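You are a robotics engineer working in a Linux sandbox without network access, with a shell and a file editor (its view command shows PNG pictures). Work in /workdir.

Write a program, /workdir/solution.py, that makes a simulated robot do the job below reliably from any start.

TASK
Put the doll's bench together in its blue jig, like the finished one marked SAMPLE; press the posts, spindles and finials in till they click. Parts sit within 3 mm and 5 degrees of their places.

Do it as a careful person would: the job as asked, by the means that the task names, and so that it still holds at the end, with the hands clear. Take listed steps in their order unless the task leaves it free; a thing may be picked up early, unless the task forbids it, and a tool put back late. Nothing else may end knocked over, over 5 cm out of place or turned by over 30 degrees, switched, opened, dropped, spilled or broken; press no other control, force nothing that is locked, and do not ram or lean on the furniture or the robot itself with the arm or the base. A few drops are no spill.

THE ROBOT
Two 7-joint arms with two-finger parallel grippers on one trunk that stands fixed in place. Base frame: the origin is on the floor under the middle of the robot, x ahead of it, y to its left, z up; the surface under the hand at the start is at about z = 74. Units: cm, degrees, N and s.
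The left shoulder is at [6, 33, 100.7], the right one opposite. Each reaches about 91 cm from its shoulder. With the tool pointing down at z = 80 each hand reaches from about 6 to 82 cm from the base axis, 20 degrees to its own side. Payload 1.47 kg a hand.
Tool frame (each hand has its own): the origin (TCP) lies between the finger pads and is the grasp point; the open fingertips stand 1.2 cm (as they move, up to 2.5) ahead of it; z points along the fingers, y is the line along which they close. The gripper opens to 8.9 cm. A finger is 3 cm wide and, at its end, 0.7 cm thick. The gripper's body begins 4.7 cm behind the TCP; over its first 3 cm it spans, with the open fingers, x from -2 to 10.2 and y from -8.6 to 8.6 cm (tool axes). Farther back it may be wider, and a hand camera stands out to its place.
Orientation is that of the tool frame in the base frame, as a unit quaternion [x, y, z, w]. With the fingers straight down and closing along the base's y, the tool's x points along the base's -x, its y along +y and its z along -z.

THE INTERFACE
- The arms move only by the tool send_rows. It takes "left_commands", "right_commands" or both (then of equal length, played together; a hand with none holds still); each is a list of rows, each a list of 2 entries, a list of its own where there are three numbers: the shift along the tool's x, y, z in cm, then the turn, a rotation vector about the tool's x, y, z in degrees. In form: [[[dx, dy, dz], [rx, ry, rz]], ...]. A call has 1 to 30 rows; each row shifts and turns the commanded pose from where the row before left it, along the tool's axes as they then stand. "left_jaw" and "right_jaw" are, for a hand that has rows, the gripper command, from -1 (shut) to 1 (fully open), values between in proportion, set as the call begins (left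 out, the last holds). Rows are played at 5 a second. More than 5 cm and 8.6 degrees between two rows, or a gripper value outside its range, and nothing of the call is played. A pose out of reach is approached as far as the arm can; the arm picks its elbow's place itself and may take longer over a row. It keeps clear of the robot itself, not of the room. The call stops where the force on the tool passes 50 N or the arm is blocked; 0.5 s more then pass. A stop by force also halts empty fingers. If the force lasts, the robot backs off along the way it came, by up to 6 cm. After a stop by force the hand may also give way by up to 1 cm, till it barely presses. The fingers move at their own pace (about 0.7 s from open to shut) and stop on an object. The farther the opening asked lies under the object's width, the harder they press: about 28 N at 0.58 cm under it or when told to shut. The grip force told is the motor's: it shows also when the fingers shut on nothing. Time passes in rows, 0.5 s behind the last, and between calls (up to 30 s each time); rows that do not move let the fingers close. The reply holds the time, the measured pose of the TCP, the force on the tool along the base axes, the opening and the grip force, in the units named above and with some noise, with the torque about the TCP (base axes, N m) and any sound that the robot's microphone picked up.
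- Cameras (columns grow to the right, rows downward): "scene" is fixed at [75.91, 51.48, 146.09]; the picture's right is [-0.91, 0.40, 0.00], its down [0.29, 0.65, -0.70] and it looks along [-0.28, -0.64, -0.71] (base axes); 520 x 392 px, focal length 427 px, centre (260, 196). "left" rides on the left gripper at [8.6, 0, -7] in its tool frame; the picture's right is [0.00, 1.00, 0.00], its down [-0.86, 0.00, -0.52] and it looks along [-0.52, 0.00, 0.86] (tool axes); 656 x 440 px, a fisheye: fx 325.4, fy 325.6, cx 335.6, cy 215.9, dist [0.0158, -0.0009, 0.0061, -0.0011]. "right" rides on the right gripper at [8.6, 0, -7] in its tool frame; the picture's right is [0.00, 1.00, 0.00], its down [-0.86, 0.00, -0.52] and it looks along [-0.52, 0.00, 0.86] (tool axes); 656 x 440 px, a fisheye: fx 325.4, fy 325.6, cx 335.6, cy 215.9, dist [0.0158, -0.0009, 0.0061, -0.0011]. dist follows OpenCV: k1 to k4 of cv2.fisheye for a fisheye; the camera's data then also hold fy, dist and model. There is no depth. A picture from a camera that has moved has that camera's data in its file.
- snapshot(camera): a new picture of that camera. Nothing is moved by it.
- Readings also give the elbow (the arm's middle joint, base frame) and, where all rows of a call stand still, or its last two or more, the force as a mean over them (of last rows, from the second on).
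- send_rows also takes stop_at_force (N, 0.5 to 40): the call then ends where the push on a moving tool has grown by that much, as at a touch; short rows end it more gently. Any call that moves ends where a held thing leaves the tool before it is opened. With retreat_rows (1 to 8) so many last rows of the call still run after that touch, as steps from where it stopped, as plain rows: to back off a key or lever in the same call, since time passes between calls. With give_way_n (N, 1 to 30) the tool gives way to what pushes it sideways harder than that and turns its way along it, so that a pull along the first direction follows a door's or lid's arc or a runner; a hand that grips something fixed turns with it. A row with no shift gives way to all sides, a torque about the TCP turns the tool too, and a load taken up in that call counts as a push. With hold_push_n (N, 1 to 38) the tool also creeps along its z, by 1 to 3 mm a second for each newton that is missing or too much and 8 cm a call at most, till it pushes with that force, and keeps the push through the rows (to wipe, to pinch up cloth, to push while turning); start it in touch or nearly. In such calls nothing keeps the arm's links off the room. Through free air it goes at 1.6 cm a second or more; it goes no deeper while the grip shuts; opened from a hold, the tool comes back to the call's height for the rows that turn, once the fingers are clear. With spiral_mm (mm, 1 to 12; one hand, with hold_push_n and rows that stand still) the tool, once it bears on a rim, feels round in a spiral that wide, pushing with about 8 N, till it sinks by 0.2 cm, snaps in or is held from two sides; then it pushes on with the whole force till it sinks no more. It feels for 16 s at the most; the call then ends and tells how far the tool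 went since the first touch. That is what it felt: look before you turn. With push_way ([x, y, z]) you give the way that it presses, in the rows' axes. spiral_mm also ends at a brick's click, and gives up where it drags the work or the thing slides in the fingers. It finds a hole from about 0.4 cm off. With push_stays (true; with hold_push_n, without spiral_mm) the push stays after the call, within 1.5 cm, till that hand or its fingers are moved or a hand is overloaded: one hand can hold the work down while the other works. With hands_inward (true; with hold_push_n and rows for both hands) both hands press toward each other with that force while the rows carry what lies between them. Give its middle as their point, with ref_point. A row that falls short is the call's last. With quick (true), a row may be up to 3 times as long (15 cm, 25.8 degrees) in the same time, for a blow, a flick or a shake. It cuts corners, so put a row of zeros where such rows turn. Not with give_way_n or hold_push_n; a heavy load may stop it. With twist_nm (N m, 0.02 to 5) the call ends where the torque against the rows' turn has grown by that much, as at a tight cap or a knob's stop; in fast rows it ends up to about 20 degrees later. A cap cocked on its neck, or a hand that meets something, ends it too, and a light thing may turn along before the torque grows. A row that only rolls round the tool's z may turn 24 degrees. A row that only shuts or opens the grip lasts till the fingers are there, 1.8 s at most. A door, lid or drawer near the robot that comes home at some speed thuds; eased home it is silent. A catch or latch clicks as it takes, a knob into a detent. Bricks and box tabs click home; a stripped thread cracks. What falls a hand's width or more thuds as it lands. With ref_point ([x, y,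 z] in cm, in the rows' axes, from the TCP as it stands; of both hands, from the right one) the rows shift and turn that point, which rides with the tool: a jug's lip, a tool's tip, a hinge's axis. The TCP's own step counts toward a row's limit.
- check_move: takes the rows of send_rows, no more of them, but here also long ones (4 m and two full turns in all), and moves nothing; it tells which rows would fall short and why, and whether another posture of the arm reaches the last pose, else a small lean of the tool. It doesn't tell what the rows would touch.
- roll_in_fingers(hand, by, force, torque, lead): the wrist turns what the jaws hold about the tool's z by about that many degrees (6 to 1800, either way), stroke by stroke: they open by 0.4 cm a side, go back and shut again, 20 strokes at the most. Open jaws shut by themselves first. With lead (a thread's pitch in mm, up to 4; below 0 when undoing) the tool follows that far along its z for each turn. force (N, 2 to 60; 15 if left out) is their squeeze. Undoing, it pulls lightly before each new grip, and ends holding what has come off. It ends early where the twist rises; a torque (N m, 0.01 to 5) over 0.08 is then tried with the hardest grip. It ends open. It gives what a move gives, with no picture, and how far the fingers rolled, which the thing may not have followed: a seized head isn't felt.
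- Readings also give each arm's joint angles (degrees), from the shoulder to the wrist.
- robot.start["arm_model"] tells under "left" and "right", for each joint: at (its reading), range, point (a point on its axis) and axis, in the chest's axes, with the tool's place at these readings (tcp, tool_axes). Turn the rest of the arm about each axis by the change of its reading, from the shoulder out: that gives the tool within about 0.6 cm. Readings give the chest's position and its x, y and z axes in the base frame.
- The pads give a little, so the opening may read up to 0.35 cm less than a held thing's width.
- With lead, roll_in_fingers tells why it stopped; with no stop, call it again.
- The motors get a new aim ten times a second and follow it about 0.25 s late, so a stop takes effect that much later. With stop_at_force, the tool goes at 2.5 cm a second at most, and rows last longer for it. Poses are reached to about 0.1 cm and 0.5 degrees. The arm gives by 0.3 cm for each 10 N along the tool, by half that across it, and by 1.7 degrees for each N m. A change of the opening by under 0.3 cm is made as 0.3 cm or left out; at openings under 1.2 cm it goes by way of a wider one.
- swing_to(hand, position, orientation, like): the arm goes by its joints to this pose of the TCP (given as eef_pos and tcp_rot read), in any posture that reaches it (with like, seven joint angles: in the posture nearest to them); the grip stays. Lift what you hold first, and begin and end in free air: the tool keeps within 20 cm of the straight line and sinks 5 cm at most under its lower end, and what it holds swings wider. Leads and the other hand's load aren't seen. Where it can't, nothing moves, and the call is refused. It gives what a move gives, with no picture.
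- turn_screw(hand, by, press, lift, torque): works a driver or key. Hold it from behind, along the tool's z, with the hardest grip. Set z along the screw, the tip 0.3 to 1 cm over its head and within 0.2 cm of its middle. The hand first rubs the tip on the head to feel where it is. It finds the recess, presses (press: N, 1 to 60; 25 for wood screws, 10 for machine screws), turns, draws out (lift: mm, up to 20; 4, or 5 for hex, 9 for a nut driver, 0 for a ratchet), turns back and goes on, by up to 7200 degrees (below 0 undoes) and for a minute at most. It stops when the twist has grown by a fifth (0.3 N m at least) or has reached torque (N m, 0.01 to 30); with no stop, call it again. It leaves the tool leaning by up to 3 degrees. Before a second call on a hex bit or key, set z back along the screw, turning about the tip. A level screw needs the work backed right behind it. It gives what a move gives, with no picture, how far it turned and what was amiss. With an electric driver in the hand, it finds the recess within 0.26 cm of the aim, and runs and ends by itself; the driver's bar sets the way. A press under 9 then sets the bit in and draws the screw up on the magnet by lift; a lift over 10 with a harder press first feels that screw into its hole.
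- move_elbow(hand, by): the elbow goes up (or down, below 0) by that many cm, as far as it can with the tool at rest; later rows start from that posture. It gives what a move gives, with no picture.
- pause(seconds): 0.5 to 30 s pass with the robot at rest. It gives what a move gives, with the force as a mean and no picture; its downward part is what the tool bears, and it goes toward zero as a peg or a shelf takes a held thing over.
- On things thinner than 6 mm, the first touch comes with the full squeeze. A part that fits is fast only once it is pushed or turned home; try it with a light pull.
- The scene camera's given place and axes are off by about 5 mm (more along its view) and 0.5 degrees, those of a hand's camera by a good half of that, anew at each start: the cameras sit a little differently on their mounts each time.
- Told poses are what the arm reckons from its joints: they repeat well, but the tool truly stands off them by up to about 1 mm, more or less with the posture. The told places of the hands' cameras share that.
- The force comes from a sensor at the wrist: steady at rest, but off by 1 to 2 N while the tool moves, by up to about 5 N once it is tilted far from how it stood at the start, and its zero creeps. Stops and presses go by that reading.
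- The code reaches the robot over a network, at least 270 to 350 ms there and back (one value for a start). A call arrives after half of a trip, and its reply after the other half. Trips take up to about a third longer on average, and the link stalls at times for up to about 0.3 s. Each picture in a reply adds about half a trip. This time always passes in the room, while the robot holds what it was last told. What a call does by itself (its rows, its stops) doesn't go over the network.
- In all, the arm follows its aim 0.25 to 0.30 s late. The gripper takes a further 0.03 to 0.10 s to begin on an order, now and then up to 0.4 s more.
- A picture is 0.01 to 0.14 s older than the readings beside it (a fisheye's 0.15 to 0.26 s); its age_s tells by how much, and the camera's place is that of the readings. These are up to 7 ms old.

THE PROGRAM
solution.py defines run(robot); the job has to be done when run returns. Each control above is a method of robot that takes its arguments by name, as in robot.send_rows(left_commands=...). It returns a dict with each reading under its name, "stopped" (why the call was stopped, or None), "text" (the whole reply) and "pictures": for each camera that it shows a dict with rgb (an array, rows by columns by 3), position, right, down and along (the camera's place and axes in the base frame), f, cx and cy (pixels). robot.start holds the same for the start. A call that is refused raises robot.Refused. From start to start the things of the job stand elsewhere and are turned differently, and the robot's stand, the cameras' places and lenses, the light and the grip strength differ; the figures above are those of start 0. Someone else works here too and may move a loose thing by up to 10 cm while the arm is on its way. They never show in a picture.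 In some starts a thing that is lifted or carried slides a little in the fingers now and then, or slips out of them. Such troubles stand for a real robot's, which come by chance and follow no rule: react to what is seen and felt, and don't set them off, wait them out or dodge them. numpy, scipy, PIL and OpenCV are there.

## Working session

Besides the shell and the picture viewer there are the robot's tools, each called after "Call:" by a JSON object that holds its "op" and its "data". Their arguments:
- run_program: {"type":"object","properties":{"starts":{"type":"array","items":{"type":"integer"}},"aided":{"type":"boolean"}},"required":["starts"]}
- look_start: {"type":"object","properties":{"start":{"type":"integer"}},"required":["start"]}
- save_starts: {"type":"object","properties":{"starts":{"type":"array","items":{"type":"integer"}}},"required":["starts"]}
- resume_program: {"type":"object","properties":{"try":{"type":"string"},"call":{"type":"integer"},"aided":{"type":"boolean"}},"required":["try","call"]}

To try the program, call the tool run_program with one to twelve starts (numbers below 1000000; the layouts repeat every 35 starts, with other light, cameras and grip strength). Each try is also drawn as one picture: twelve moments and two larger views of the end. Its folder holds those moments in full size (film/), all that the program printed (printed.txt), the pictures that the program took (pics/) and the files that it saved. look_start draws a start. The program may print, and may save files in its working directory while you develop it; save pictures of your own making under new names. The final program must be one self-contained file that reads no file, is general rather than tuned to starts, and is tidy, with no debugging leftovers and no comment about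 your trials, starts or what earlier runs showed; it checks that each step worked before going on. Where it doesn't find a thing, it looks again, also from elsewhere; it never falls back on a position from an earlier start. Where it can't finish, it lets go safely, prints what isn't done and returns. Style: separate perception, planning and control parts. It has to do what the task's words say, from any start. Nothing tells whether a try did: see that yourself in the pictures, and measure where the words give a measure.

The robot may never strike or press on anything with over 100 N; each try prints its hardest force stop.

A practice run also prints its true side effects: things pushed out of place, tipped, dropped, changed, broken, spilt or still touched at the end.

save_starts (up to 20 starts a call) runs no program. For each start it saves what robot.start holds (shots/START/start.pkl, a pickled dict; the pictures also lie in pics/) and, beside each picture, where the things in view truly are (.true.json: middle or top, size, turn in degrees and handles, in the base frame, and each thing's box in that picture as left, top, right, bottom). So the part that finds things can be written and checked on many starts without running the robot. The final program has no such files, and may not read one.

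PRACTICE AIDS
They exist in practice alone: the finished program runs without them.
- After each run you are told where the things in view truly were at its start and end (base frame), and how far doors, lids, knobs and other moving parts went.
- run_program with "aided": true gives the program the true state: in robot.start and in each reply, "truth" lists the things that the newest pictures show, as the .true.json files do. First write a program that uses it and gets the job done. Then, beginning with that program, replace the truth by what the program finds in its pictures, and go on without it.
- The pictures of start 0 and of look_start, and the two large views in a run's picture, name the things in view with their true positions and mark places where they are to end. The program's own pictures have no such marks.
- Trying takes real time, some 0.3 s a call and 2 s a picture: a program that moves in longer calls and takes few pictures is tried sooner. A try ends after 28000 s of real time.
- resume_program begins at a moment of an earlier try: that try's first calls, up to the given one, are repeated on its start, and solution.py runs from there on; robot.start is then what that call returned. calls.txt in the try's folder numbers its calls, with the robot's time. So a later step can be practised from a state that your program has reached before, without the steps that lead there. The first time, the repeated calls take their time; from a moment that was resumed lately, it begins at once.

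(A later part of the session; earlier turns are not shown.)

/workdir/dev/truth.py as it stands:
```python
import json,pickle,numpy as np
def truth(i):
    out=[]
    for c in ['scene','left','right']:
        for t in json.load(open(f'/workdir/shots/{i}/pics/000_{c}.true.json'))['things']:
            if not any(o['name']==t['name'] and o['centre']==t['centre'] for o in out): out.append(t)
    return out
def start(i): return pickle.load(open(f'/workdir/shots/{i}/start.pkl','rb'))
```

```bash
cd /workdir && cat src/d_ctl.py src/e1_look.py
```

```text
# ======================================================================================
# Control
# ======================================================================================

FULL_OPENING = 8.9
STILL = [[0.0, 0.0, 0.0], [0.0, 0.0, 0.0]]


class Setback(Exception):
    """A step did not work out, and may be tried again after a new look."""


class Load(NamedTuple):
    """What a hand holds."""
    shape: object
    grip: Grip
    lie: tuple      # how it is to lie, should it be put down
    spot: Spot      # None if it is only being moved


class Hand:
    """One arm with its gripper and camera."""

    def __init__(self, robot, side):
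        start = robot.start
        self.robot, self.side = robot, side
        self.chain = Chain(start["arm_model"][side], np.array(start["chest position"]),
                           start["chest axes"])
        self.camera = Camera()
        self.other = None           # the other hand
        self.load = None
        self.clicked = False
        self.outward = np.sign(self.chain.shoulder[1])
        self.rest = pose(self.chain.shoulder + [50, 22 * self.outward, 0], pointing(150 * self.outward))
        self._read(start)
        self.aim = self.pose        # the commanded pose, from which the next row counts

    def _read(self, reply):
        def reading(name):
            return np.array(reply[f"{self.side}_{name}"], float)
        self.pose = pose(reading("eef_pos"), Rotation.from_quat(reading("tcp_rot")).as_matrix())
        self.joints = np.radians(reading("joint angles"))
        self.gap = float(reading("finger_gap"))
        self.force = reading("contact_force")
        self.clicked |= any(sound in str(reply.get("heard")) for sound in ("snap", "click"))

    def _send(self, path, gap, options):
        """Plays at most 30 poses as rows; returns why the call was stopped, or None."""
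        frames = [self.aim] + path
        steps = [inverse(a) @ b for a, b in zip(frames, path)]
        rows = [[s[:3, 3].round(5).tolist(), turn_vector(s[:3, :3]).round(5).tolist()] for s in steps]
        if gap is not None:
            options = {**options, f"{self.side}_jaw": float(np.clip(2 * gap / FULL_OPENING - 1, -1, 1))}
        reply = self.robot.send_rows(**{f"{self.side}_commands": rows}, **options)
        self._read(reply)
        stopped = reply["stopped"]
        self.aim = path[-1]
        if stopped and "row's line" in stopped:
            fine = [p for a, b in zip(frames, path) for p in [a] + between(a, b, 0.02)]
            self.aim = min(fine, key=lambda p: np.linalg.norm(p[:3, 3] - self.pose[:3, 3]))
        elif stopped:
            self.aim = self.pose
        TRACE(self, reply, path, options)
        if self.load and ("held thing left" in str(stopped) or self.gap < 0.45):
            name, self.load = self.load.shape.name, None
            raise Setback(f"the {name} slipped out of the fingers")
        return stopped

    def play(self, path, gap=None, **options):
        for first in range(0, len(path), 30):
            stopped = self._send(path[first:first + 30], gap, options)
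            if stopped:
                return stopped
        return None

    def is_at(self, frame, leeway=1.0):
        return (np.array(distance(self.pose, frame)) < np.array([0.35, 1.3]) * leeway).all()

    def go(self, path):
        """Follows a path through free air and makes sure of having arrived."""
        goal = path[-1]
        stopped = self.play(path + [goal])
        if not stopped and not self.is_at(goal):
            stopped = self.play([goal] * 3)
        if not stopped and not self.is_at(goal) and self.is_at(goal, 6):
            self.aim = self.pose
            stopped = self.play(between(self.pose, goal, 1.0) + [goal] * 2)
        if stopped:
            raise Setback(f"the {self.side} hand was stopped: {stopped}")
        if not self.is_at(goal, 1.5):
            self.aim = self.pose
            raise Setback(f"the {self.side} hand fell short of its aim")

    def line(self, goal, step=4.5):
        self.go(between(self.aim, goal, step))

    def touch(self, goal, force, step=0.4):
        """Moves straight to the goal, but no farther than to a touch; True if it touched."""
        return bool(self.play(between(self.aim, goal, step), stop_at_force=force))

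    def rise(self, height):
        self.line(shifted(self.aim, Z * height), 1.2)

    def settle(self, goal, points):
        """Comes down to the goal, again and again till the points (tool frame) are truly there."""
        aim = goal
        for _ in range(5):
            above = shifted(aim, 1.2 * Z)
            if self.play(between(self.aim, above, 1.0, 4) + between(above, aim, 0.25) + [aim]):
                raise Setback(f"the {self.side} hand met something")
            misses = (place(goal, points) - place(self.pose, points)) * [1, 1, 0]
            if np.linalg.norm(misses, axis=1).max() < 0.045:
                break
            aim = shifted(aim, misses.mean(0))
            if len(points) > 1:
                aim[:3, :3] = goal[:3, :3] @ self.pose[:3, :3].T @ aim[:3, :3]

    def push(self, most):
        """Pushes straight down by steps, till something clicks or the force has grown by so much."""
        tip = fingertip(0) * Z
        spot, unloaded = place(self.pose, tip), self.force[2]
        for _ in range(16):
            drift = (place(self.pose, tip) - spot) * [1, 1, 0]
            goal = shifted(self.aim, -0.45 * Z - np.clip(0.7 * drift, -0.15, 0.15))
            stopped = self.play(between(self.aim, goal, 0.25) + [goal] * 2)
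            NOTE("push", self.force - Z * unloaded, place(self.pose, tip) - spot, self.clicked)
            if stopped or self.clicked or self.force[2] - unloaded > most or place(self.pose, tip)[2] < spot[2] - 0.9:
                break

    def bear_down(self, force):
        """Pushes downward with this force until the hand is moved again."""
        self.play([self.aim] * 8, hold_push_n=force, push_way=(-self.aim[2, :3]).tolist(), push_stays=True)
        self.aim = self.pose

    def grip(self, gap):
        if gap == 0 or abs(gap - self.gap) > 0.3:
            self.play([self.aim], gap)

    def release(self):
        opening, self.load = self.load.grip.opening, None
        self.play([self.aim], opening + 0.2)

    def held(self):
        """Where the load is taken to be."""
        return Guess(self.load.shape, self.pose @ inverse(self.load.grip.hold))

    def look(self):
        """A new picture from this hand's camera."""
        picture = self.robot.snapshot(camera=self.side)["pictures"][self.side]
        view = View(picture, self.camera, finger_solids(self.pose, self.gap) + self.other.solids(False))
        KEEP(self, picture, view)
        return view

    def swing(self, goal, joints):
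        """Goes to the pose by the joints, into the posture nearest to the given one."""
        self._read(self.robot.swing_to(
            hand=self.side, position=goal[:3, 3].tolist(), like=np.degrees(joints).tolist(),
            orientation=Rotation.from_matrix(goal[:3, :3]).as_quat().tolist()))
        self.aim = goal if self.is_at(goal) else self.pose

    def solids(self, with_load=True):
        load = self.held().solids() if self.load and with_load else []
        return arm_solids(self.chain, self.joints, self.pose, self.gap) + load

    def skin(self):
        load = [part_skin(self.load.shape, self.load.grip.hold)] if self.load else []
        return np.vstack([gripper_skin(self.gap), *load])

    def visit(self, poses, costs, obstacles):
        """Goes to the cheapest of the poses to which there is a way; returns its index, or None."""
        for k in cheapest(costs, 4):
            path = find_route(self.chain, self.joints, self.aim, poses[k], self.skin(),
                              obstacles + self.other.solids())
            if path is not None:
                self.go(path or [poses[k]])
                return k
        return None

    def travel(self, goal, obstacles):
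        """Goes to the pose round the obstacles and the other arm, if need be by way of its rest."""
        if self.visit([goal], [0], obstacles) is None:
            self.park(obstacles)
            if self.visit([goal], [0], obstacles) is None:
                raise Setback(f"no way was found for the {self.side} hand")

    def park(self, obstacles):
        """Goes to rest beside the work, with the elbow up and the wrist unwound."""
        joints = self.chain.postures([self.rest])[0][0]
        if not self.is_at(self.rest, 3) and self.visit([self.rest], [0], obstacles) is None:
            aside = [self.chain.drawn_in(pose(self.rest[:3, 3] + [x, 0, 6], self.aim[:3, :3])) for x in (0, -12)]
            if self.visit(aside, [0, 1], obstacles) is None:
                raise Setback(f"the {self.side} hand found no way back")
        if not self.is_at(self.rest, 3) or np.abs(self.joints - joints).max() > np.radians(40):
            self.swing(self.rest, joints)


# ======================================================================================
# The job: looking
# ======================================================================================

SURVEY = [(48, 42), (48, 24), (48, 7), (74, 7), (74, 24), (74, 42)]     # on each hand's own side
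ALL_THINGS = Solid(pose([60, 0, 70]), np.array([60, 90, 22]))           # before they have been seen


class Lookout:
    """Takes the pictures that are needed, and keeps the scene true to them."""

    def __init__(self, hands, scene):
        self.hands, self.scene = hands, scene
        self.surveys = 0
        self.uncalibrated = list(hands)
        self.watching = False       # whether the free hand stands where it sees the other's work

    def obstacles(self):
        return self.scene.obstacles() if self.scene.room else [ALL_THINGS]

    def go_see(self, hand, target, tilts, distances, preference, obstacles, blockers=()):
        """Takes the camera to a good place for seeing the target; False if there is none."""
        poses = viewpoints(target, tilts, distances)
        rays, costs = sight_costs(poses, target, [*obstacles, *blockers])
        costs += rate(hand.chain, poses, hand.skin(), [*obstacles, *blockers, *hand.other.solids()], 2.0)
        costs += preference(poses, rays) + turn_angles(poses, hand.pose) / 150
        return hand.visit(poses, costs, obstacles) is not None

    def views_around(self, hand, target, count, tilts, distances):
        """Views of the target from sides that differ."""
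        views, stops = [], []

        def novelty(poses, _):
            return -np.min([np.full(len(poses), 120)] + [turn_angles(poses, s) for s in stops], 0) / 20

        for _ in range(count):
            if self.go_see(hand, target, tilts, distances, novelty, self.obstacles()):
                views.append(hand.look())
                stops.append(hand.pose)
        return views

    def sweep(self, hand):
        """Views of the hand's side of the table, from other places at each survey."""
        views, shift = [], 4 * heading(137 * self.surveys) * (self.surveys > 0)
        if not hand.load:
            hand.grip(FULL_OPENING)
        for x, y in SURVEY:
            if self.go_see(hand, shift + [x, y * hand.outward, TABLE_TOP + 1], (0, 12, 24), (32, 37),
                           lambda _, rays: 5 * np.linalg.norm(rays[:, :2], axis=1),
                           [ALL_THINGS, *self.obstacles()]):
                views.append(hand.look())
                views[-1].blockers += hand.held().solids(0.5) if hand.load else []
        hand.park([ALL_THINGS, *self.obstacles()])
        if views and hand in self.uncalibrated:
            balance(views)
        return views

    def survey(self):
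        """Finds the jig and all the loose parts anew."""
        TAG[0] = "survey"
        scene = self.scene
        overview = Overview([view for hand in self.hands for view in self.sweep(hand)])
        self.surveys += 1
        bench = find_jig(overview, scene.assembly(), scene.bench)
        if bench is None:
            raise Setback("the jig was not found")
        wanted = Counter(spot.shape for spot in SPOTS if spot not in scene.placed)
        wanted.subtract(hand.load.shape for hand in self.hands if hand.load)
        scene.bench = bench.frame
        scene.room, scene.loose = find_things(overview, bench, wanted)
        if self.uncalibrated:
            self.calibrate(bench)
            scene.bench = bench.frame
            scene.room, scene.loose = find_things(Overview(overview.views), bench, wanted)
        NOTE("survey", self)

    def calibrate(self, bench):
        TAG[0] = "calib"
        for hand in list(self.uncalibrated):
            views = self.views_around(hand, place(bench.frame, JIG.half * Z), 5, (10, 25, 45), (21,))
            hand.park(self.obstacles())
            if not calibrate(bench, views):
                hand.camera.mount = pose()
                raise Setback(f"the {hand.side} camera's views of the jig don't agree")
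            self.uncalibrated.remove(hand)

    def refit(self, part, rivals, views):
        """Corrects a loose part by the best of the rival guesses."""
        best = best_of(rivals, views, self.scene.room.racks + self.scene.things(part))
        NOTE("refit", part, best)
        if best.support < 0.5 or best.seen < 20:
            raise Setback(f"the {part.shape.name} is no longer where it was seen")
        part.frame = best.frame

    def study(self, hand, part):
        """Finds from near by just how a part lies."""
        TAG[0] = "study"
        reach = (15, 19) if part.shape is FINIAL else (19, 24)
        views = self.views_around(hand, part.middle, 2, (15, 35, 50), reach)
        if not views:
            raise Setback(f"the {part.shape.name} can't be seen from near by")
        along = part.frame[:3, :3] @ lie_of(part)[0][0]
        self.refit(part, lying_guesses(part.shape, part.middle, bearing(along), self.scene.room.floor), views)

    def recheck(self, hand, part):
        """Makes sure, from just above a part, that it is still there, and corrects its place."""
        TAG[0] = "recheck"
        twist = 0.7 if stands(part) else [0.3, 0.3, 12 / np.linalg.norm(part.solids()[0].half) ** 0.5 / 4]
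        guess = Guess(part.shape, part.frame, [0.2, 0.2, 0.04], twist, pivot=part.shape.middle)
        self.refit(part, [guess], [hand.look()])

    def watch(self, hand, spot):
        """Has the free hand look at the other's work from the side."""
        target = place(hand.held().frame, spot.mating_points().mean(0)) - HOVER * Z
        sight = unit(target - place(hand.pose, CAMERA_PLACE))
        lowered = [replace(solid, frame=shifted(solid.frame, -(HOVER + spot.depth) * Z))
                   for solid in hand.solids()]
        hand.other.grip(FULL_OPENING)
        self.watching = self.go_see(
            hand.other, target, (45, 60, 75), (16, 20, 25) if isinstance(spot.shape, Lathe) else (22, 28),
            lambda _, rays: 3 * np.abs(rays @ sight) - 1.5 * rays[:, 2], self.obstacles(), lowered)
        NOTE("watch", self, hand, target)

    def compare(self, hand, spot, rivals):
        """The best of the guesses at a part near its spot; the bench is corrected along with it."""
        scene = self.scene
        level = pose(scene.bench[:3, 3], turn(Z * bearing(scene.bench[:3, 0])))
        base = Guess(scene.assembly(spot.base), level, 0.25, [0.4, 0.4, 0.7], pivot=spot.frame[2, 3] * Z)
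        others = scene.assembly(set(STAGES) - set(spot.base)).solids(level)
        hidden = others + rivals[0].solids(0.25)
        views = [hand.look()]
        fit([base], views, hidden)
        if self.watching:
            view = hand.other.look()
            views += [view] if register(view, base, (0.25, 0.5), hidden) else []
        part = best_of(rivals, views, others + base.solids())
        fit([base, part], views, others)
        NOTE("compare", base, part, rivals, views, spot)
        if base.support < 0.5:
            raise Setback("the bench is no longer where it was seen")
        scene.bench = base.frame
        return part

    def measure(self, hand, spot):
        """Finds how the load sits in the fingers; returns the tool's pose with the load home."""
        TAG[0] = "measure"
        held, grip = hand.held(), hand.load.grip
        rivals = [Guess(held.shape, held.frame, [shift, 0.06, shift], [0.8, twist, 0.8],
                        hand.pose[:3, :3], place(grip.hold, 1.5 * Z))
                  for shift, twist in ((0.2, 1.5), (0.7, 7))]
        part = self.compare(hand, spot, rivals)
        if part.support < 0.45:
            raise Setback(f"the {part.shape.name} can't be made out in the fingers")
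        hand.load = hand.load._replace(grip=grip._replace(hold=inverse(part.frame) @ hand.pose))
        return spot.nearest(self.scene.bench, part.frame) @ hand.load.grip.hold

    def judge(self, hand, spot):
        """Looks at a part that was let go: how it stands, and whether it sits in its spot."""
        TAG[0] = "judge"
        frame = self.scene.bench @ spot.frame
        rivals = [Guess(spot.shape, shifted(frame, Z * up), shift, twist)
                  for up, shift, twist in ((0.2 * spot.clicks, 0.1, 1), (spot.depth, 0.4, 4))]
        part = self.compare(hand, spot, rivals)
        if part.support < 0.45:
            raise Setback(f"the {spot.shape.name} did not stay in its place")
        home = spot.nearest(self.scene.bench, part.frame)
        misses = place(part.frame, spot.mating_points()) - place(home, spot.mating_points())
        sits = (np.abs(misses) < [0.25, 0.25, 0.25 + 0.25 * spot.clicks]).all()
        return part, sits and distance(part.frame, home)[1] < 5
```

```bash
cd /workdir && cat src/e2_job.py dev/trace.py; cat dev/off.py dev/show.py dev/sb.sh; ls runs | tail -8; nproc
```

```text
# ======================================================================================
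# The job: building
# ======================================================================================

PRESSING_FORCE, HOLDING_FORCE = 38, 8
MOST_STEPS, MOST_SETBACKS = 70, 3


class Builder:
    """Carries out the steps, and checks each of them."""

    def __init__(self, robot):
        self.hands = left, right = Hand(robot, "left"), Hand(robot, "right")
        left.other, right.other = right, left
        self.scene = Scene()
        self.lookout = Lookout(self.hands, self.scene)
        self.prepared = set()       # the shapes before whose turn the way has been cleared

    def park(self, hand):
        self.lookout.watching = False
        hand.park(self.lookout.obstacles())

    def plan_pickup(self, hands, parts, moving=False):
        spots = self.scene.open_spots(parts[0].shape)
        direct = not moving and direct_pickup(self.scene, hands, parts, spots)
        return direct or moving_pickup(self.scene, hands, parts)

    def pick(self, pickup):
        """Looks at a part from near by, takes it and lifts it."""
        scene, hand, part = self.scene, pickup.hand, pickup.part
        NOTE("pick", pickup)
        self.park(hand.other)
        if not stands(part):
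            hand.grip(FULL_OPENING)
            self.lookout.study(hand, part)
            pickup = self.plan_pickup([hand], [part], pickup.spot is None)
            NOTE("pick", pickup)
            if not pickup:
                return
        grip, before = pickup.grip, part.frame
        hand.grip(grip.opening)
        hand.travel(shifted(pickup.tool, APPROACH * Z), scene.obstacles())
        self.lookout.recheck(hand, part)
        spin = turn(Z * turn_vector(part.frame[:3, :3] @ before[:3, :3].T)[2] * (not stands(part)))
        middle = place(before, part.shape.middle)
        tool = pose(part.middle + spin @ (pickup.tool[:3, 3] - middle), spin @ pickup.tool[:3, :3])
        hand.line(shifted(tool, (APPROACH - 0.5) * Z))
        to_floor = isinstance(part.shape, Lathe) and not stands(part)
        if hand.touch(shifted(tool, -0.4 * to_floor * Z), 3.5, 0.3):
            if hand.pose[2, 3] > tool[2, 3] + 0.4:
                raise Setback(f"the fingers met something on their way down to the {part.shape.name}")
            hand.play([shifted(hand.pose, 0.08 * Z)])
        hand.grip(0)
        if not min(grip.width, grip_width(part.shape)) - 0.4 < hand.gap < grip.width + 0.4:
            hand.grip(grip.opening)
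            raise Setback(f"the fingers did not shut on the {part.shape.name} as they should")
        hand.load = Load(part.shape, grip, lie_of(part), pickup.spot)
        scene.loose = [other for other in scene.loose if other is not part]
        hand.rise(APPROACH)

    def put_down(self, hand):
        """Lays the load down where it can be taken well."""
        scene, shape = self.scene, hand.load.shape
        self.park(hand.other)
        poses, costs, frames = put_down_poses(scene, hand)
        k = hand.visit([shifted(tool, APPROACH * Z) for tool in poses], costs, scene.obstacles())
        if k is None:
            raise Setback(f"no free place was found for the {shape.name}")
        NOTE("put_down", frames[k], costs[k])
        hand.touch(shifted(poses[k], -1.0 * Z), 3.5, 0.3)
        hand.release()
        scene.loose.append(Guess(shape, frames[k]))
        hand.rise(APPROACH)

    def bring_over(self, hand, spot):
        """Takes the load to just above its spot; False if that can't be done as it is held."""
        grip = hand.load.grip
        self.park(hand.other)
        poses = [shifted(frame, (spot.depth + HOVER) * Z) @ grip.hold for frame in spot.frames(self.scene.bench)]
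        costs = place_costs(self.scene, hand, spot, [grip])[0] + turn_angles(np.array(poses), hand.pose) / 300
        if hand.visit(poses, costs, self.scene.obstacles()) is None:
            return False
        self.lookout.watch(hand, spot)
        return True

    def lower(self, hand, spot, home):
        """Lets the load down into its spot; True if it went in."""
        below = shifted(hand.aim, (home[2, 3] - hand.pose[2, 3] - 0.7) * Z)
        for force in (3, 6, 10):
            hand.touch(below, force, 0.15)
            depth = spot.depth + home[2, 3] - hand.pose[2, 3]
            NOTE("lower", force, depth, hand)
            if depth > spot.depth - 0.35:
                break
        return depth > max(ENTRY, spot.depth - 0.5)

    def insert(self, hand):
        """Puts the load into its spot, guided by the pictures of both hands."""
        scene, spot = self.scene, hand.load.spot
        if not self.bring_over(hand, spot):
            return self.put_down(hand)
        hand.clicked = False
        for attempt in range(7):
            home = self.lookout.measure(hand, spot)
            tips = place(inverse(hand.load.grip.hold), spot.mating_points())
            entry = shifted(home, (spot.depth + 0.3) * Z)
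            misses = place(entry, tips) - place(hand.pose, tips)
            NOTE("miss", misses)
            if (np.abs(misses) > np.array([0.06, 0.06, 0.3]) + 0.015 * attempt).any():
                hand.settle(entry, tips)
            elif self.lower(hand, spot, home):
                break
            else:
                hand.line(shifted(entry, Z), 1.0)
        else:
            hand.load = hand.load._replace(spot=None)
            raise Setback(f"the {spot.shape.name} would not go into its place")
        hand.release()
        hand.rise(APPROACH)
        part, sits = self.lookout.judge(hand, spot)
        if sits:
            scene.placed.append(spot)
            scene.clicked += [spot] if spot.clicks and hand.clicked else []
        else:
            scene.loose.append(part)

    def press(self, spot):
        """Presses a part in with the shut fingertips till it clicks."""
        plans = pressing_plans(self.scene, self.hands, spot)
        if not plans:
            raise Setback(f"no way was found to press the {spot.shape.name}")
        _, hand, tool, rest = plans[0]
        NOTE("press", plans[0])
        self.park(hand.other)
        for own, goal in [(hand, tool)] + ([] if rest is None else [(hand.other, rest)]):
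            own.grip(0)
            own.travel(shifted(goal, HOVER * Z), self.scene.obstacles())
        if rest is not None:
            if not hand.other.touch(shifted(rest, -0.8 * Z), 3, 0.2):
                raise Setback("the holding hand did not feel the bench")
            hand.other.bear_down(HOLDING_FORCE)
        hand.clicked = False
        if not hand.touch(shifted(tool, -0.9 * Z), 3, 0.2):
            raise Setback(f"the {spot.shape.name} was not felt in its place")
        hand.push(PRESSING_FORCE)
        hand.line(shifted(tool, HOVER * Z), 1.0)
        if rest is not None:
            hand.other.line(shifted(rest, HOVER * Z), 1.0)
        if not hand.clicked:
            raise Setback(f"the {spot.shape.name} did not click")
        self.scene.clicked.append(spot)

    def step(self):
        """Does the next thing that is to be done; False if there is none."""
        scene = self.scene
        loaded = next((hand for hand in self.hands if hand.load), None)
        shape = next((shape for shape in STAGES if scene.open_spots(shape)), None)
        if loaded:
            (self.insert if loaded.load.spot else self.put_down)(loaded)
        elif scene.unpressed():
            self.press(scene.unpressed()[0])
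        elif shape is None:
            return False
        elif shape not in self.prepared:
            pickup = early_pickup(scene, self.hands, shape)
            if pickup:
                self.pick(pickup)
            else:
                self.prepared.add(shape)
        else:
            parts = [part for part in scene.loose if part.shape is shape]
            pickup = parts and self.plan_pickup(self.hands, parts)
            if not pickup:
                raise Setback(f"no {shape.name} was found within reach")
            self.pick(pickup)
        return True

    def withdraw(self):
        """Lifts the hands off whatever they were at, and takes them to their rests."""
        for hand in self.hands:
            hand.aim = hand.pose
            if self.scene.room and hand.pose[2, 3] < hand.rest[2, 3] - 1:
                hand.touch(hand.chain.drawn_in(shifted(hand.pose, APPROACH * Z)), 12, 0.5)
        for hand in sorted(self.hands, key=lambda own: distance(own.pose, own.rest)[0]):
            self.park(hand)

    def work(self):
        """Goes through the steps; after a setback it withdraws and looks at everything again."""
        steps = 0
        for _ in range(MOST_SETBACKS):
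            try:
                self.withdraw()
                self.lookout.survey()
                while steps < MOST_STEPS and self.step():
                    steps += 1
                return
            except (Setback, self.hands[0].robot.Refused) as setback:
                print(f"Setback: {setback}")

    def finish(self):
        """Lays down what is still held, takes the hands clear and tells what is left undone."""
        for action in [lambda h=hand: h.load and self.put_down(h) for hand in self.hands] + [self.withdraw]:
            try:
                action()
            except (Setback, self.hands[0].robot.Refused) as setback:
                print(f"Setback: {setback}")
        undone = [f"{spot.shape.name} not in place" for spot in SPOTS if spot not in self.scene.placed]
        undone += [f"{spot.shape.name} not clicked in" for spot in self.scene.unpressed()]
        print("Not done: " + ", ".join(undone) if undone else "The bench is put together.")


def run(robot):
    builder = Builder(robot)
    builder.work()
    builder.finish()


import pickle, time as _time, traceback, sys
np.set_printoptions(suppress=True,linewidth=220,precision=2)
LOG=[]; TAG=['']; DETAIL=open('detail.txt','w') if __name__!='lib' else sys.stdout; NOW=[0.0]; B=[None]; FIRST=True
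def D(*a): print(*a,file=DETAIL,flush=True)
def show_pose(F): return '%s yaw %.1f tilt %.1f'%(F[:3,3].round(2),bearing(F[:3,0]),angle_between(F[:3,2],Z))
def TRACE(h,reply,path,options):
    NOW[0]=reply['time']; e=h.pose[:3,3]-path[-1][:3,3]; a=turn_vector(h.pose[:3,:3]@path[-1][:3,:3].T)
    D('      %s t%.1f n%d p%s e%s a%s F%s g%.2f'%(h.side[0],reply['time'],len(path),h.pose[:3,3].round(2),e.round(2),a.round(1),h.force.round(1),h.gap),[v for k,v in options.items() if k!='push_way'] or '',(reply['stopped'] or '').replace('the force on the tool changed by as much as was asked','F').replace('the commanded pose now lies on the ','')[11:130],reply.get('heard') or '')
def KEEP(h,picture,view):
    pic=dict(picture); 
    LOG.append(dict(tag=TAG[0],cam=h.side,pic=pic,T={x.side:x.pose for x in (h,h.other)},J={x.side:x.joints for x in (h,h.other)},gap=h.gap,gaps={x.side:x.gap for x in (h,h.other)},mount=h.camera.mount.copy(),tint=h.camera.mat_tint.copy(),state=freeze()))
    D('      picture',len(LOG)-1,TAG[0],h.side)
SHAPES={s.name:s for s in (JIG,*STAGES)}
def freeze():
    b=B[0]; s=b.scene; so=lambda x:(x.frame,x.half,x.radius)
    return dict(time=NOW[0],bench=s.bench,room=s.room and (so(s.room.mat),[so(r) for r in s.room.racks]),loose=[(p.shape.name,p.frame) for p in s.loose],placed=[SPOTS.index(x) for x in s.placed],clicked=[SPOTS.index(x) for x in s.clicked],
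      cams={h.side:(h.camera.mount,h.camera.mat_tint) for h in b.hands},loads={h.side:h.load and (h.load.shape.name,tuple(h.load.grip),h.load.lie,h.load.spot and SPOTS.index(h.load.spot)) for h in b.hands},prepared=[x.name for x in b.prepared],model=b.hands[0].robot.start['arm_model'])
def thaw(b,st):
    s=b.scene; s.bench=st['bench']; s.room=st['room'] and Room(Solid(*st['room'][0]),[Solid(*r) for r in st['room'][1]]); s.loose=[Guess(SHAPES[n],f) for n,f in st['loose']]
    s.placed=[SPOTS[i] for i in st['placed']]; s.clicked=[SPOTS[i] for i in st['clicked']]; b.prepared={SHAPES[n] for n in st['prepared']}; b.lookout.uncalibrated=[]
    for h in b.hands:
        h.camera.mount,h.camera.mat_tint=st['cams'][h.side]; l=st['loads'][h.side]
        h.load=l and Load(SHAPES[l[0]],Grip(*l[1]),l[2],None if l[3] is None else SPOTS[l[3]])
def lean(T): return round(angle_between(T[:3,2],-Z))
def NOTE(what,*a):
    if what=='survey':
        s=a[0].scene; D('SURVEY jig',show_pose(s.bench),'mat',s.room.mat.frame[:2,3],2*s.room.mat.half[:2],'racks',[(r.frame[:2,3].round(0).tolist(),(2*r.half[:2]).round(1).tolist()) for r in s.room.racks])
        D('   ',' | '.join('%s %s %.2f'%(p.shape.name[:4],p.middle.round(1),p.support) for p in s.loose))
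    elif what=='pick':
        p=a[0]; D('PICK t%.0f'%NOW[0],p and (p.part.shape.name,p.hand.side,p.part.middle.round(1),'cost %.1f lean %d'%(p.cost,lean(p.tool)),p.spot and SPOTS.index(p.spot)))
    elif what=='refit': D('  refit',TAG[0],'moved',(a[1].middle-a[0].middle).round(2),'turn %.1f sup %.2f n%d'%(distance(a[0].frame,a[1].frame)[1],a[1].support,a[1].seen))
    elif what=='watch': D('  watch',a[0].watching,'lean',lean(a[1].pose),'ray',(a[2]-place(a[1].other.pose,CAMERA_PLACE)).round(0))
    elif what=='compare':
        base,part,rivals,views,spot=a; rel=inverse(base.frame)@part.frame
        D('  %s views %d base %.2f n%d %s part %.2f n%d rel %s yaw %.1f tilt %.1f'%(TAG[0],len(views),base.support,base.seen,show_pose(base.frame),part.support,part.seen,(rel[:3,3]-spot.frame[:3,3]).round(2),bearing(rel[:3,0]),angle_between(rel[:3,2],Z)),'rival',[r is part for r in rivals].index(True),['%.2f'%r.support for r in rivals])
    elif what=='miss': D('  miss',a[0].round(2).tolist())
    elif what=='lower': D('  lower %d N depth %.2f'%a[:2],a[2].force.round(1),a[2].clicked)
    elif what=='put_down': D('PUT',show_pose(a[0]),'%.1f'%a[1])
    elif what=='press': c,h,t,r=a[0]; D('PRESS t%.0f'%NOW[0],h.side,'cost %.1f lean'%c,lean(t),r is not None and lean(r))
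    elif what=='push': D('  push',a[0].round(1),a[1].round(2),a[2])
    else: D(what,*a)
_print=print
def print(*a,**k):
    if 'file' not in k:
        _print('t%.0f #%d'%(NOW[0],len(LOG)),*a); _print('>>>>',*a,file=DETAIL,flush=True)
    else: _print(*a,**k)
RESUME=None
def run(robot):
    t0=_time.time(); c0=_time.process_time()
    try:
        if RESUME:
            st=pickle.load(open(RESUME[0]+'/steps.pkl','rb'))[RESUME[1]]; robot.start['arm_model']=st['model']
        b=B[0]=Builder(robot); steps=[]; step=b.step
        def logged():
            steps.append(freeze()); D('STEP',len(steps)-1,'t%.1f'%NOW[0]); pickle.dump(steps,open('steps.pkl','wb')); return step()
        b.step=logged
        if RESUME:
            thaw(b,st)
            try:
                for _ in range(RESUME[2]):
                    if not b.step(): break
                if RESUME[2]<50: return
            except Setback as e:
                print('Setback:',e)
                if RESUME[2]<50: return
                b.work()
        else: b.work()
        b.finish()
    except Exception: traceback.print_exc(file=sys.stdout)
    finally:
        pickle.dump(LOG,open('log.pkl','wb')); print('real %.0f cpu %.0f from %s'%(_time.time()-t0,_time.process_time()-c0,_time.strftime('%H:%M',_time.gmtime(t0))))
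from lib import *
import types,lib,time
exec(open('/workdir/dev/trace.py').read().replace("DETAIL=open('detail.txt','w') if __name__!='lib' else sys.stdout","DETAIL=sys.stdout").split('_print=print')[0],lib.__dict__)
from lib import *
S0=start(0)
def builder(e):
    """A Builder without a robot, in the state of a logged picture."""
    st=dict(S0); st['arm_model']=e['state']['model']
    b=Builder(types.SimpleNamespace(start=st)); thaw(b,e['state']); lib.B[0]=b
    for h in b.hands:
        h.pose=h.aim=e['T'][h.side]; h.joints=e['J'][h.side]; h.gap=e['gaps'][h.side]
    return b
import sys,pickle,cv2,glob,numpy as np
def load(run):
    d=sorted(glob.glob(f'/workdir/runs/{int(run):03d}_*'))[0] if str(run).isdigit() else '/workdir/runs/%03d_start%s'%(int(run.split('_')[0]),run.split('_')[1])
    return pickle.load(open(d+'/log.pkl','rb'))
def mont(ims,cols,path='/workdir/view/m.png'):
    h=max(i.shape[0] for i in ims); w=max(i.shape[1] for i in ims)
    ims=[cv2.copyMakeBorder(i,0,h-i.shape[0],0,w-i.shape[1],0) for i in ims]
    while len(ims)%cols: ims.append(ims[0]*0)
    cv2.imwrite(path,np.vstack([np.hstack(ims[r:r+cols]) for r in range(0,len(ims),cols)]))
if __name__=='__main__':
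    L=load(sys.argv[1]); idx=eval(sys.argv[2]); cols=int(sys.argv[3]); sc=float(sys.argv[4])
    crop=eval(sys.argv[5]) if len(sys.argv)>5 else None
    ims=[]
    for i in idx:
        im=L[i]['pic']['rgb'][...,::-1]
        if crop: im=im[crop[1]:crop[3],crop[0]:crop[2]]
        im=cv2.resize(im,None,fx=sc,fy=sc,interpolation=cv2.INTER_CUBIC if sc>=1 else cv2.INTER_AREA)
        cv2.putText(im,f"{i} {L[i]['tag']}",(5,18),0,0.6,(0,0,255),2)
        ims.append(im)
    mont(ims,cols)
#!/bin/bash
# usage: sb.sh run_start [lines before]
grep -B${2:-9} '^>>>> Setback' /workdir/runs/$1/detail.txt | cut -c1-${3:-210}
020_start16
020_start17
020_start28
021_start18
022_start18
023_start29
023_start33
023_start5
2
```

```bash
cd /workdir && grep -v '^      ' runs/023_start5/detail.txt | cut -c1-200 | head -150
```

```text
SURVEY jig [63.69  5.85 76.67] yaw -88.0 tilt 0.1 mat [64.4   2.35] [82.8 32.1] racks [([68.0, -24.0], [20.1, 2.7]), ([55.0, 26.0], [13.2, 3.0]), ([68.0, 28.0], [8.7, 2.7]), ([55.0, -23.0], [5.4, 2.1]
    seat [48.7  7.  75.9] 0.96 | cres [78.9  9.3 76.2] 0.99 | leg [55.1 25.4 79.6] 0.79 | leg [55.1 20.9 79.5] 0.78 | leg [55.1 29.8 79.5] 0.78 | leg [55.1 34.2 79.5] 0.75 | post [68.  31.  79.6] 0.95
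STEP 0 t158.6
STEP 1 t158.6
PICK t159 ('leg', 'left', array([55.1, 20.9, 79.5]), 'cost 0.9 lean 25', 3)
  refit recheck moved [ 0.04  0.05 -0.03] turn 0.5 sup 0.97 n126
STEP 2 t194.8
  watch True lean 25 ray [ -5.  17. -10.]
  measure views 2 base 0.91 n251 [63.66  5.77 76.72] yaw -87.8 tilt 0.1 part 0.87 n307 rel [0.09 0.15 4.97] yaw -0.4 tilt 0.9 rival 0 ['0.87', '0.88']
  miss [[-0.16, 0.07, -1.62]]
  measure views 2 base 0.88 n226 [63.7   5.78 76.7 ] yaw -87.8 tilt 0.1 part 0.88 n296 rel [-0.05 -0.05  3.28] yaw -0.4 tilt 0.3 rival 1 ['0.90', '0.88']
  miss [[0.05, -0.06, 0.07]]
  lower 3 N depth 2.96 [ 0.6 -0.7  0.9] False
  judge views 2 base 0.90 n222 [63.68  5.73 76.68] yaw -87.8 tilt 0.2 part 0.94 n224 rel [-0.01 -0.02  0.1 ] yaw -0.0 tilt 0.2 rival 0 ['0.94', '0.25']
STEP 3 t222.2
PICK t222 ('leg', 'left', array([55.1, 34.2, 79.5]), 'cost 1.1 lean 25', 2)
  refit recheck moved [ 0.05  0.06 -0.02] turn 0.3 sup 0.98 n126
STEP 4 t241.8
  watch True lean 25 ray [ -6.  21. -13.]
  measure views 2 base 0.97 n351 [63.69  5.8  76.67] yaw -87.7 tilt 0.1 part 0.85 n254 rel [ 0.2  -0.01  5.05] yaw 104.8 tilt 0.9 rival 1 ['0.83', '0.85']
  miss [[-0.0, 0.2, -1.7]]
  measure views 2 base 0.97 n326 [63.69  5.78 76.7 ] yaw -87.7 tilt 0.0 part 0.85 n261 rel [0.03 0.05 3.39] yaw 104.9 tilt 0.2 rival 0 ['0.85', '0.86']
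  miss [[-0.05, 0.03, -0.04]]
  lower 3 N depth 0.17 [ 0.1 -0.3  0.3] False
  lower 6 N depth 2.98 [ 0.7 -1.   0.5] False
  judge views 2 base 0.97 n321 [63.71  5.83 76.69] yaw -87.6 tilt 0.0 part 0.84 n227 rel [-0.   -0.02  0.06] yaw -0.0 tilt 0.2 rival 0 ['0.84', '0.37']
STEP 5 t278.6
PICK t279 ('leg', 'left', array([55.1, 29.8, 79.5]), 'cost 0.8 lean 25', 1)
  refit recheck moved [ 0.04 -0.03 -0.02] turn 0.4 sup 0.98 n124
STEP 6 t302.4
  watch True lean 25 ray [  5.  17. -10.]
  measure views 2 base 0.94 n244 [63.7   5.75 76.69] yaw -87.7 tilt 0.2 part 0.92 n307 rel [0.12 0.11 4.92] yaw -30.0 tilt 0.7 rival 1 ['0.92', '0.92']
  miss [[-0.13, 0.11, -1.57]]
  measure views 2 base 0.98 n217 [63.72  5.75 76.7 ] yaw -87.8 tilt 0.1 part 0.88 n309 rel [-0.05  0.03  3.27] yaw -29.9 tilt 0.1 rival 0 ['0.88', '0.92']
  miss [[-0.03, -0.06, 0.08]]
  lower 3 N depth 3.01 [ 0.3 -0.5  0.4] False
  judge views 2 base 0.95 n223 [63.71  5.76 76.71] yaw -87.7 tilt 0.0 part 0.92 n224 rel [ 0.02 -0.01  0.08] yaw -0.0 tilt 0.5 rival 0 ['0.92', '0.27']
STEP 7 t329.4
PICK t329 ('leg', 'left', array([55.1, 25.4, 79.6]), 'cost 0.9 lean 10', 0)
  refit recheck moved [ 0.03 -0.   -0.01] turn 0.3 sup 0.96 n112
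STEP 8 t348.5
  watch True lean 10 ray [19.  0. -5.]
  measure views 2 base 0.95 n285 [63.72  5.76 76.72] yaw -87.7 tilt 0.1 part 0.85 n270 rel [ 0.   -0.17  4.91] yaw -90.3 tilt 0.4 rival 1 ['0.85', '0.85']
  miss [[0.18, 0.01, -1.56]]
  measure views 2 base 0.96 n284 [63.71  5.74 76.7 ] yaw -87.7 tilt 0.2 part 0.83 n245 rel [0.15 0.08 3.28] yaw -90.1 tilt 0.2 rival 0 ['0.83', '0.85']
  miss [[-0.08, 0.14, 0.07]]
  measure views 2 base 0.96 n280 [63.74  5.75 76.69] yaw -87.6 tilt 0.2 part 0.90 n252 rel [-0.02  0.07  3.16] yaw -90.1 tilt 0.3 rival 0 ['0.90', '0.88']
  miss [[-0.06, -0.03, 0.19]]
  lower 3 N depth 2.94 [ 0.9 -0.4  0.6] False
  judge views 2 base 0.96 n284 [63.7   5.77 76.71] yaw -87.7 tilt 0.2 part 0.93 n160 rel [-0.06  0.01  0.04] yaw 0.0 tilt 0.1 rival 0 ['0.93', '0.26']
STEP 9 t390.2
STEP 10 t390.2
PICK t390 ('seat', 'left', array([48.7,  7. , 75.9]), 'cost 1.7 lean 0', 4)
  refit study moved [ 0.    0.02 -0.05] turn 0.4 sup 0.97 n419
PICK t410 ('seat', 'left', array([48.7,  7. , 75.8]), 'cost 1.7 lean 0', 4)
  refit recheck moved [ 0.01 -0.05  0.02] turn 0.1 sup 0.91 n168
STEP 11 t428.6
  watch True lean 0 ray [ 17.  -9. -11.]
  measure views 2 base 0.95 n433 [63.67  5.78 76.81] yaw -87.8 tilt 0.1 part 0.92 n276 rel [-0.08 -0.12  2.94] yaw 0.1 tilt 0.2 rival 1 ['0.93', '0.92']
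  miss [[0.14, -0.07, -1.57], [0.12, -0.08, -1.61]]
  measure views 2 base 0.90 n300 [63.67  5.76 76.79] yaw -87.8 tilt 0.2 part 0.92 n262 rel [-0.01  0.    1.44] yaw 0.1 tilt 0.2 rival 0 ['0.92', '0.92']
  miss [[0.02, -0.01, -0.09], [-0.0, -0.01, -0.09]]
  lower 3 N depth 1.03 [ 0.3 -0.3  0.8] False
  judge views 2 base 0.94 n221 [63.68  5.78 76.72] yaw -87.7 tilt 0.1 part 0.95 n365 rel [-0.02  0.    0.02] yaw -0.0 tilt 0.1 rival 1 ['0.95', '0.95']
STEP 12 t456.5
STEP 13 t456.5
PICK t456 ('post', 'left', array([68. , 24.9, 79.6]), 'cost 1.1 lean 25', 6)
  refit recheck moved [0.   0.04 0.02] turn 0.1 sup 0.96 n134
STEP 14 t478.5
  watch True lean 25 ray [-6. 23. -6.]
  measure views 2 base 0.93 n334 [63.68  5.81 76.71] yaw -87.6 tilt 0.1 part 0.94 n262 rel [ 0.17 -0.24  3.11] yaw 104.9 tilt 2.1 rival 0 ['0.94', '0.93']
  miss [[0.24, 0.18, -1.76]]
  measure views 2 base 0.93 n322 [63.67  5.81 76.73] yaw -87.7 tilt 0.1 part 0.92 n266 rel [-0.01 -0.07  1.31] yaw 104.8 tilt 0.5 rival 0 ['0.92', '0.92']
  miss [[0.07, -0.01, 0.04]]
  lower 3 N depth 0.90 [ 0.2 -0.4  1.6] False
  judge views 2 base 0.93 n319 [63.67  5.81 76.73] yaw -87.7 tilt 0.0 part 0.93 n272 rel [-0.01 -0.04  0.14] yaw 0.0 tilt 0.1 rival 0 ['0.93', '0.41']
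STEP 15 t502.9
PRESS t503 right cost 1.5 lean 10 0
  push [-0.2  0.4  3.9] [ 0.08  0.02 -0.03] False
  push [-0.2  0.5  9.2] [ 0.16  0.1  -0.06] False
  push [-0.3  0.7 14. ] [ 0.12  0.05 -0.08] False
  push [-0.3 -0.2 17.5] [ 0.09 -0.02 -0.19] True
STEP 16 t547.4
PICK t547 ('post', 'left', array([68. , 31. , 79.6]), 'cost 0.8 lean 25', 5)
  refit recheck moved [ 0.01 -0.04  0.03] turn 0.3 sup 0.98 n136
STEP 17 t568.2
  watch True lean 25 ray [24. -0. -6.]
  measure views 2 base 0.92 n428 [63.73  5.72 76.73] yaw -87.7 tilt 0.0 part 0.92 n258 rel [-0.1  -0.12  3.11] yaw -15.4 tilt 1.0 rival 1 ['0.92', '0.92']
  miss [[0.12, -0.1, -1.76]]
  measure views 2 base 0.92 n370 [63.72  5.77 76.72] yaw -87.7 tilt 0.1 part 0.89 n265 rel [ 0.01 -0.03  1.2 ] yaw -15.4 tilt 0.3 rival 0 ['0.89', '0.89']
  miss [[0.03, 0.01, 0.15]]
  lower 3 N depth 0.90 [ 0.1 -0.4  1. ] False
  judge views 2 base 0.93 n399 [63.72  5.78 76.77] yaw -87.8 tilt 0.1 part 0.99 n272 rel [0.03 0.01 0.12] yaw 0.1 tilt 0.2 rival 0 ['0.99', '0.47']
STEP 18 t601.1
PRESS t601 left cost 0.9 lean 0 0
  push [ 0.5 -0.1  4.2] [ 0.04  0.01 -0.04] False
  push [0.3 0.1 8.4] [ 0.16 -0.1  -0.07] False
  push [-0.8  0.  13.4] [ 0.08  0.01 -0.19] True
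STEP 19 t644.8
STEP 20 t644.8
PICK t645 ('spindle', 'right', array([ 68. , -24.2,  79.5]), 'cost 2.0 lean 25', 7)
  refit recheck moved [0.04 0.04 0.01] turn 0.2 sup 0.76 n89
STEP 21 t669.6
  watch True lean 25 ray [ -5. -17. -10.]
  measure views 2 base 0.92 n612 [63.75  5.84 76.72] yaw -88.0 tilt 0.0 part 0.87 n271 rel [0.31 0.08 3.33] yaw 164.8 tilt 1.3 rival 1 ['0.85', '0.87']
  miss [[-0.09, 0.3, -1.98]]
  measure views 2 base 0.91 n567 [63.71  5.82 76.7 ] yaw -88.0 tilt 0.0 part 0.84 n251 rel [0.02 0.02 1.34] yaw 164.8 tilt 0.8 rival 0 ['0.84', '0.84']
  miss [[-0.02, 0.02, 0.01]]
  lower 3 N depth 0.90 [-0.5  0.5  1.2] False
  judge views 2 base 0.91 n618 [63.72  5.82 76.72] yaw -88.0 tilt 0.1 part 0.91 n217 rel [-0.02 -0.01  0.16] yaw -0.0 tilt 0.4 rival 0 ['0.91', '0.64']
STEP 22 t693.4
PRESS t693 left cost 0.4 lean 0 False
  push [-0.1 -0.6  3.6] [ 0.01  0.02 -0.03] False
  push [0.2 0.  8.2] [ 0.14 -0.1  -0.04] False
  push [ 0.3  0.2 12.2] [ 0.06 -0.02 -0.16] True
STEP 23 t718.1
PICK t718 ('spindle', 'right', array([ 68. , -28.6,  79.5]), 'cost 1.7 lean 25', 8)
  refit recheck moved [0.03 0.09 0.01] turn 0.3 sup 0.97 n99
STEP 24 t736.0
  watch True lean 25 ray [ 11. -19. -12.]
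  measure views 2 base 0.94 n802 [63.74  5.81 76.7 ] yaw -88.0 tilt 0.1 part 0.83 n263 rel [0.41 0.05 3.3 ] yaw 164.8 tilt 1.8 rival 1 ['0.84', '0.83']
  miss [[-0.07, 0.41, -1.95]]
  measure views 2 base 0.94 n762 [63.75  5.83 76.73] yaw -88.0 tilt 0.1 part 0.88 n265 rel [-0.02  0.03  1.59] yaw 164.7 tilt 0.4 rival 0 ['0.88', '0.88']
  miss [[-0.02, -0.02, -0.24]]
  lower 3 N depth 0.96 [-0.3  0.2  1.1] False
  judge views 2 base 0.94 n804 [63.73  5.85 76.75] yaw -88.0 tilt 0.0 part 0.78 n274 rel [ 0.   -0.03  0.09] yaw -0.1 tilt 0.3 rival 0 ['0.78', '0.54']
STEP 25 t763.3
PRESS t763 left cost 0.6 lean 0 False
  push [ 0.  -0.4  4.7] [ 0.03  0.   -0.04] False
  push [-0.2 -0.2  8.8] [ 0.09 -0.07 -0.09] False
  push [ 0.   0.2 13. ] [ 0.11 -0.01 -0.19] True
STEP 26 t792.9
PICK t793 ('spindle', 'right', array([ 67.9, -33. ,  79.5]), 'cost 1.5 lean 25', 9)
  refit recheck moved [0.1  0.05 0.01] turn 0.1 sup 0.85 n128
STEP 27 t810.9
  watch True lean 25 ray [ -5. -17. -10.]
  measure views 2 base 0.85 n837 [63.71  5.83 76.71] yaw -88.0 tilt 0.2 part 0.79 n239 rel [ 0.13 -0.24  3.12] yaw -180.0 tilt 1.3 rival 1 ['0.78', '0.79']
  miss [[0.22, 0.14, -1.77]]
  measure views 2 base 0.89 n770 [63.69  5.87 76.72] yaw -88.0 tilt 0.2 part 0.82 n239 rel [ 0.1  -0.01  1.31] yaw 180.0 tilt 0.3 rival 0 ['0.82', '0.82']
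  miss [[0.0, 0.1, 0.04]]
  measure views 2 base 0.89 n767 [63.72  5.89 76.72] yaw -88.0 tilt 0.2 part 0.83 n239 rel [ 0.02 -0.    1.29] yaw -180.0 tilt 0.3 rival 0 ['0.83', '0.83']
  miss [[-0.0, 0.03, 0.06]]
  lower 3 N depth 0.90 [-0.3  0.   0.7] False
  judge views 2 base 0.86 n879 [63.72  5.86 76.74] yaw -88.1 tilt 0.1 part 0.68 n222 rel [ 0.   -0.    0.15] yaw 0.0 tilt 0.2 rival 0 ['0.68', '0.35']
STEP 28 t846.8
PRESS t847 left cost 0.9 lean 0 False
>>>> Setback: the left hand was stopped: stopped in row 3 (left hand): the held thing left the tool; the commanded pose is now the measured one
SURVEY jig [63.73  5.74 76.74] yaw -87.7 tilt 0.1 mat [64.4   2.35] [82.8 32.1] racks [([55.0, 28.0], [13.2, 2.7]), ([68.0, -19.0], [9.9, 2.7]), ([68.0, -28.0], [8.1, 2.1]), ([68.0, 28.0], [5.1, 2.1])
    cres [78.9  9.2 76.2] 0.98 | spin [ 67.9 -19.8  79.6] 0.77 | spin [ 67.9 -15.4  79.5] 0.62 | fini [ 43.2 -13.2  74.7] 0.97 | fini [ 50.2 -27.6  75.7] 0.77
STEP 29 t909.0
```

```bash
cd /workdir && cat dev/lib.py | head -60; ls dev; ls shots | head -50; ls runs/023_start5; cat runs/023_start5/printed.txt
```

```text
import glob
import pickle
for f in sorted(glob.glob('/workdir/src/[a-e]*.py')): exec(compile(open(f).read(),f,'exec'))
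from truth import truth,start
from show import load,mont
np.set_printoptions(suppress=True,linewidth=200,precision=3)
def draw(view,guesses,blockers=(),sc=2,crop=None,rad=1):
    im=cv2.resize(view.image[...,::-1].astype(np.uint8),None,fx=sc,fy=sc,interpolation=cv2.INTER_CUBIC); allp=[]
    for g in guesses:
        p=Probe(view,g,sum((o.solids() for o in guesses if o is not g),list(blockers)),2.5)
        if not len(p.points): continue
        off,s=p.matches(1.0); uv=view.project(p.points); allp.append(uv)
        for q,o,ss in zip(uv,off,s):
            cv2.circle(im,tuple(np.rint(((q+0.5)*sc-0.5)*16).astype(int)),rad*16,(0,255,0) if ss>.25 and abs(o)<1 else (0,0,255),-1,cv2.LINE_AA,4)
    if crop and allp:
        c=(np.vstack(allp).min(0)+np.vstack(allp).max(0))/2*sc; w,h=crop
        x=int(np.clip(c[0]-w/2,0,max(im.shape[1]-w,0))); y=int(np.clip(c[1]-h/2,0,max(im.shape[0]-h,0))); im=im[y:y+h,x:x+w]
    return im
def show_pose(F): return '%s yaw %.2f tilt %.2f'%(F[:3,3].round(3),bearing(F[:3,0]),angle_between(F[:3,2],Z))
def mk(e,cams=None):
    c=Camera(e['mount'].copy(),e['tint'].copy()) if cams is None else cams[e['cam']]
    return View(e['pic'],c,finger_solids(e['T'][e['cam']],e['gap']))
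def refine_profile(shape,pairs,smooth=0.02):
    """pairs: list of (guess, views). Linear update of the profile's heights and radii."""
    P=shape.profile; n=len(P); A=[];b=[]
    for g,V in pairs:
        for v in V:
            p=Probe(v,g,[],3)
            if not len(p.points): continue
            off,s=p.matches(1.5); loc=place(inverse(g.frame),p.points); ac=p.across@g.frame[:3,:3]
            for q,a,o,ss,px in zip(loc,ac,off,s,p.pixel[:,0]):
                if ss<0.35: continue
                sr=np.array([q[2],np.hypot(q[0],q[1])]); rad=unit(q[:2]); best=(9,0,0)
                for i in range(n-1):
                    d=P[i+1]-P[i]; t=np.clip((sr-P[i])@d/(d@d),0,1); e=np.linalg.norm(P[i]+t*d-sr)
                    if e<best[0]: best=(e,i,t)
                _,i,t=best; row=np.zeros((n,2)); c=np.array([a[2],a[:2]@rad])/px; row[i]=(1-t)*c; row[i+1]=t*c
                A.append(row.ravel()); b.append(o)
    A=np.array(A); b=np.array(b); pri=np.tile([1/0.04,1/0.05],n); pri[0]=pri[-2]=1e4; x=np.zeros(2*n)
    for _ in range(4):
        w=1/(1+((b-A@x)/0.5)**2); x=np.linalg.solve(A.T*w@A+np.diag(pri**2),A.T*w@b)
    print('rms',np.std(b).round(2),np.std(b-A@x).round(2),len(b))
    Q=P+x.reshape(n,2)
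    for i in range(1,n): Q[i,0]=max(Q[i,0],Q[i-1,0]+0.002)
    shape.profile=Q; shape.length,shape.radius=Q.max(0)
Block.solid=Lathe.solid=lambda s,f,m=0: s.solids(f,m)[0]
base.py
cam.py
e1.py
e10.py
e11.py
e2.py
e3.py
e4.py
e5.py
e6.py
e7.py
e8.py
e9.py
ex.py
kin.py
lib.py
off.py
sb.sh
show.py
st18.py
state11.pkl
t1.py
t10.py
t11.py
t12.py
t13.py
t2.py
t3.py
t4.py
t5.py
t6.py
t7.py
t8.py
t9.py
trace.py
truth.py
x1.py
0
1
10
11
12
13
14
15
16
17
18
19
2
20
21
22
23
24
25
26
27
28
29
3
30
31
32
33
34
4
5
6
7
8
9
calls.txt
detail.txt
film
film.png
log.pkl
pics
printed.txt
solution.py
steps.pkl
t858 #98 Setback: the left hand was stopped: stopped in row 3 (left hand): the held thing left the tool; the commanded pose is now the measured one
t1414 #153 The bench is put together.
t1414 #153 real 2260 cpu 141 from 06:57
```

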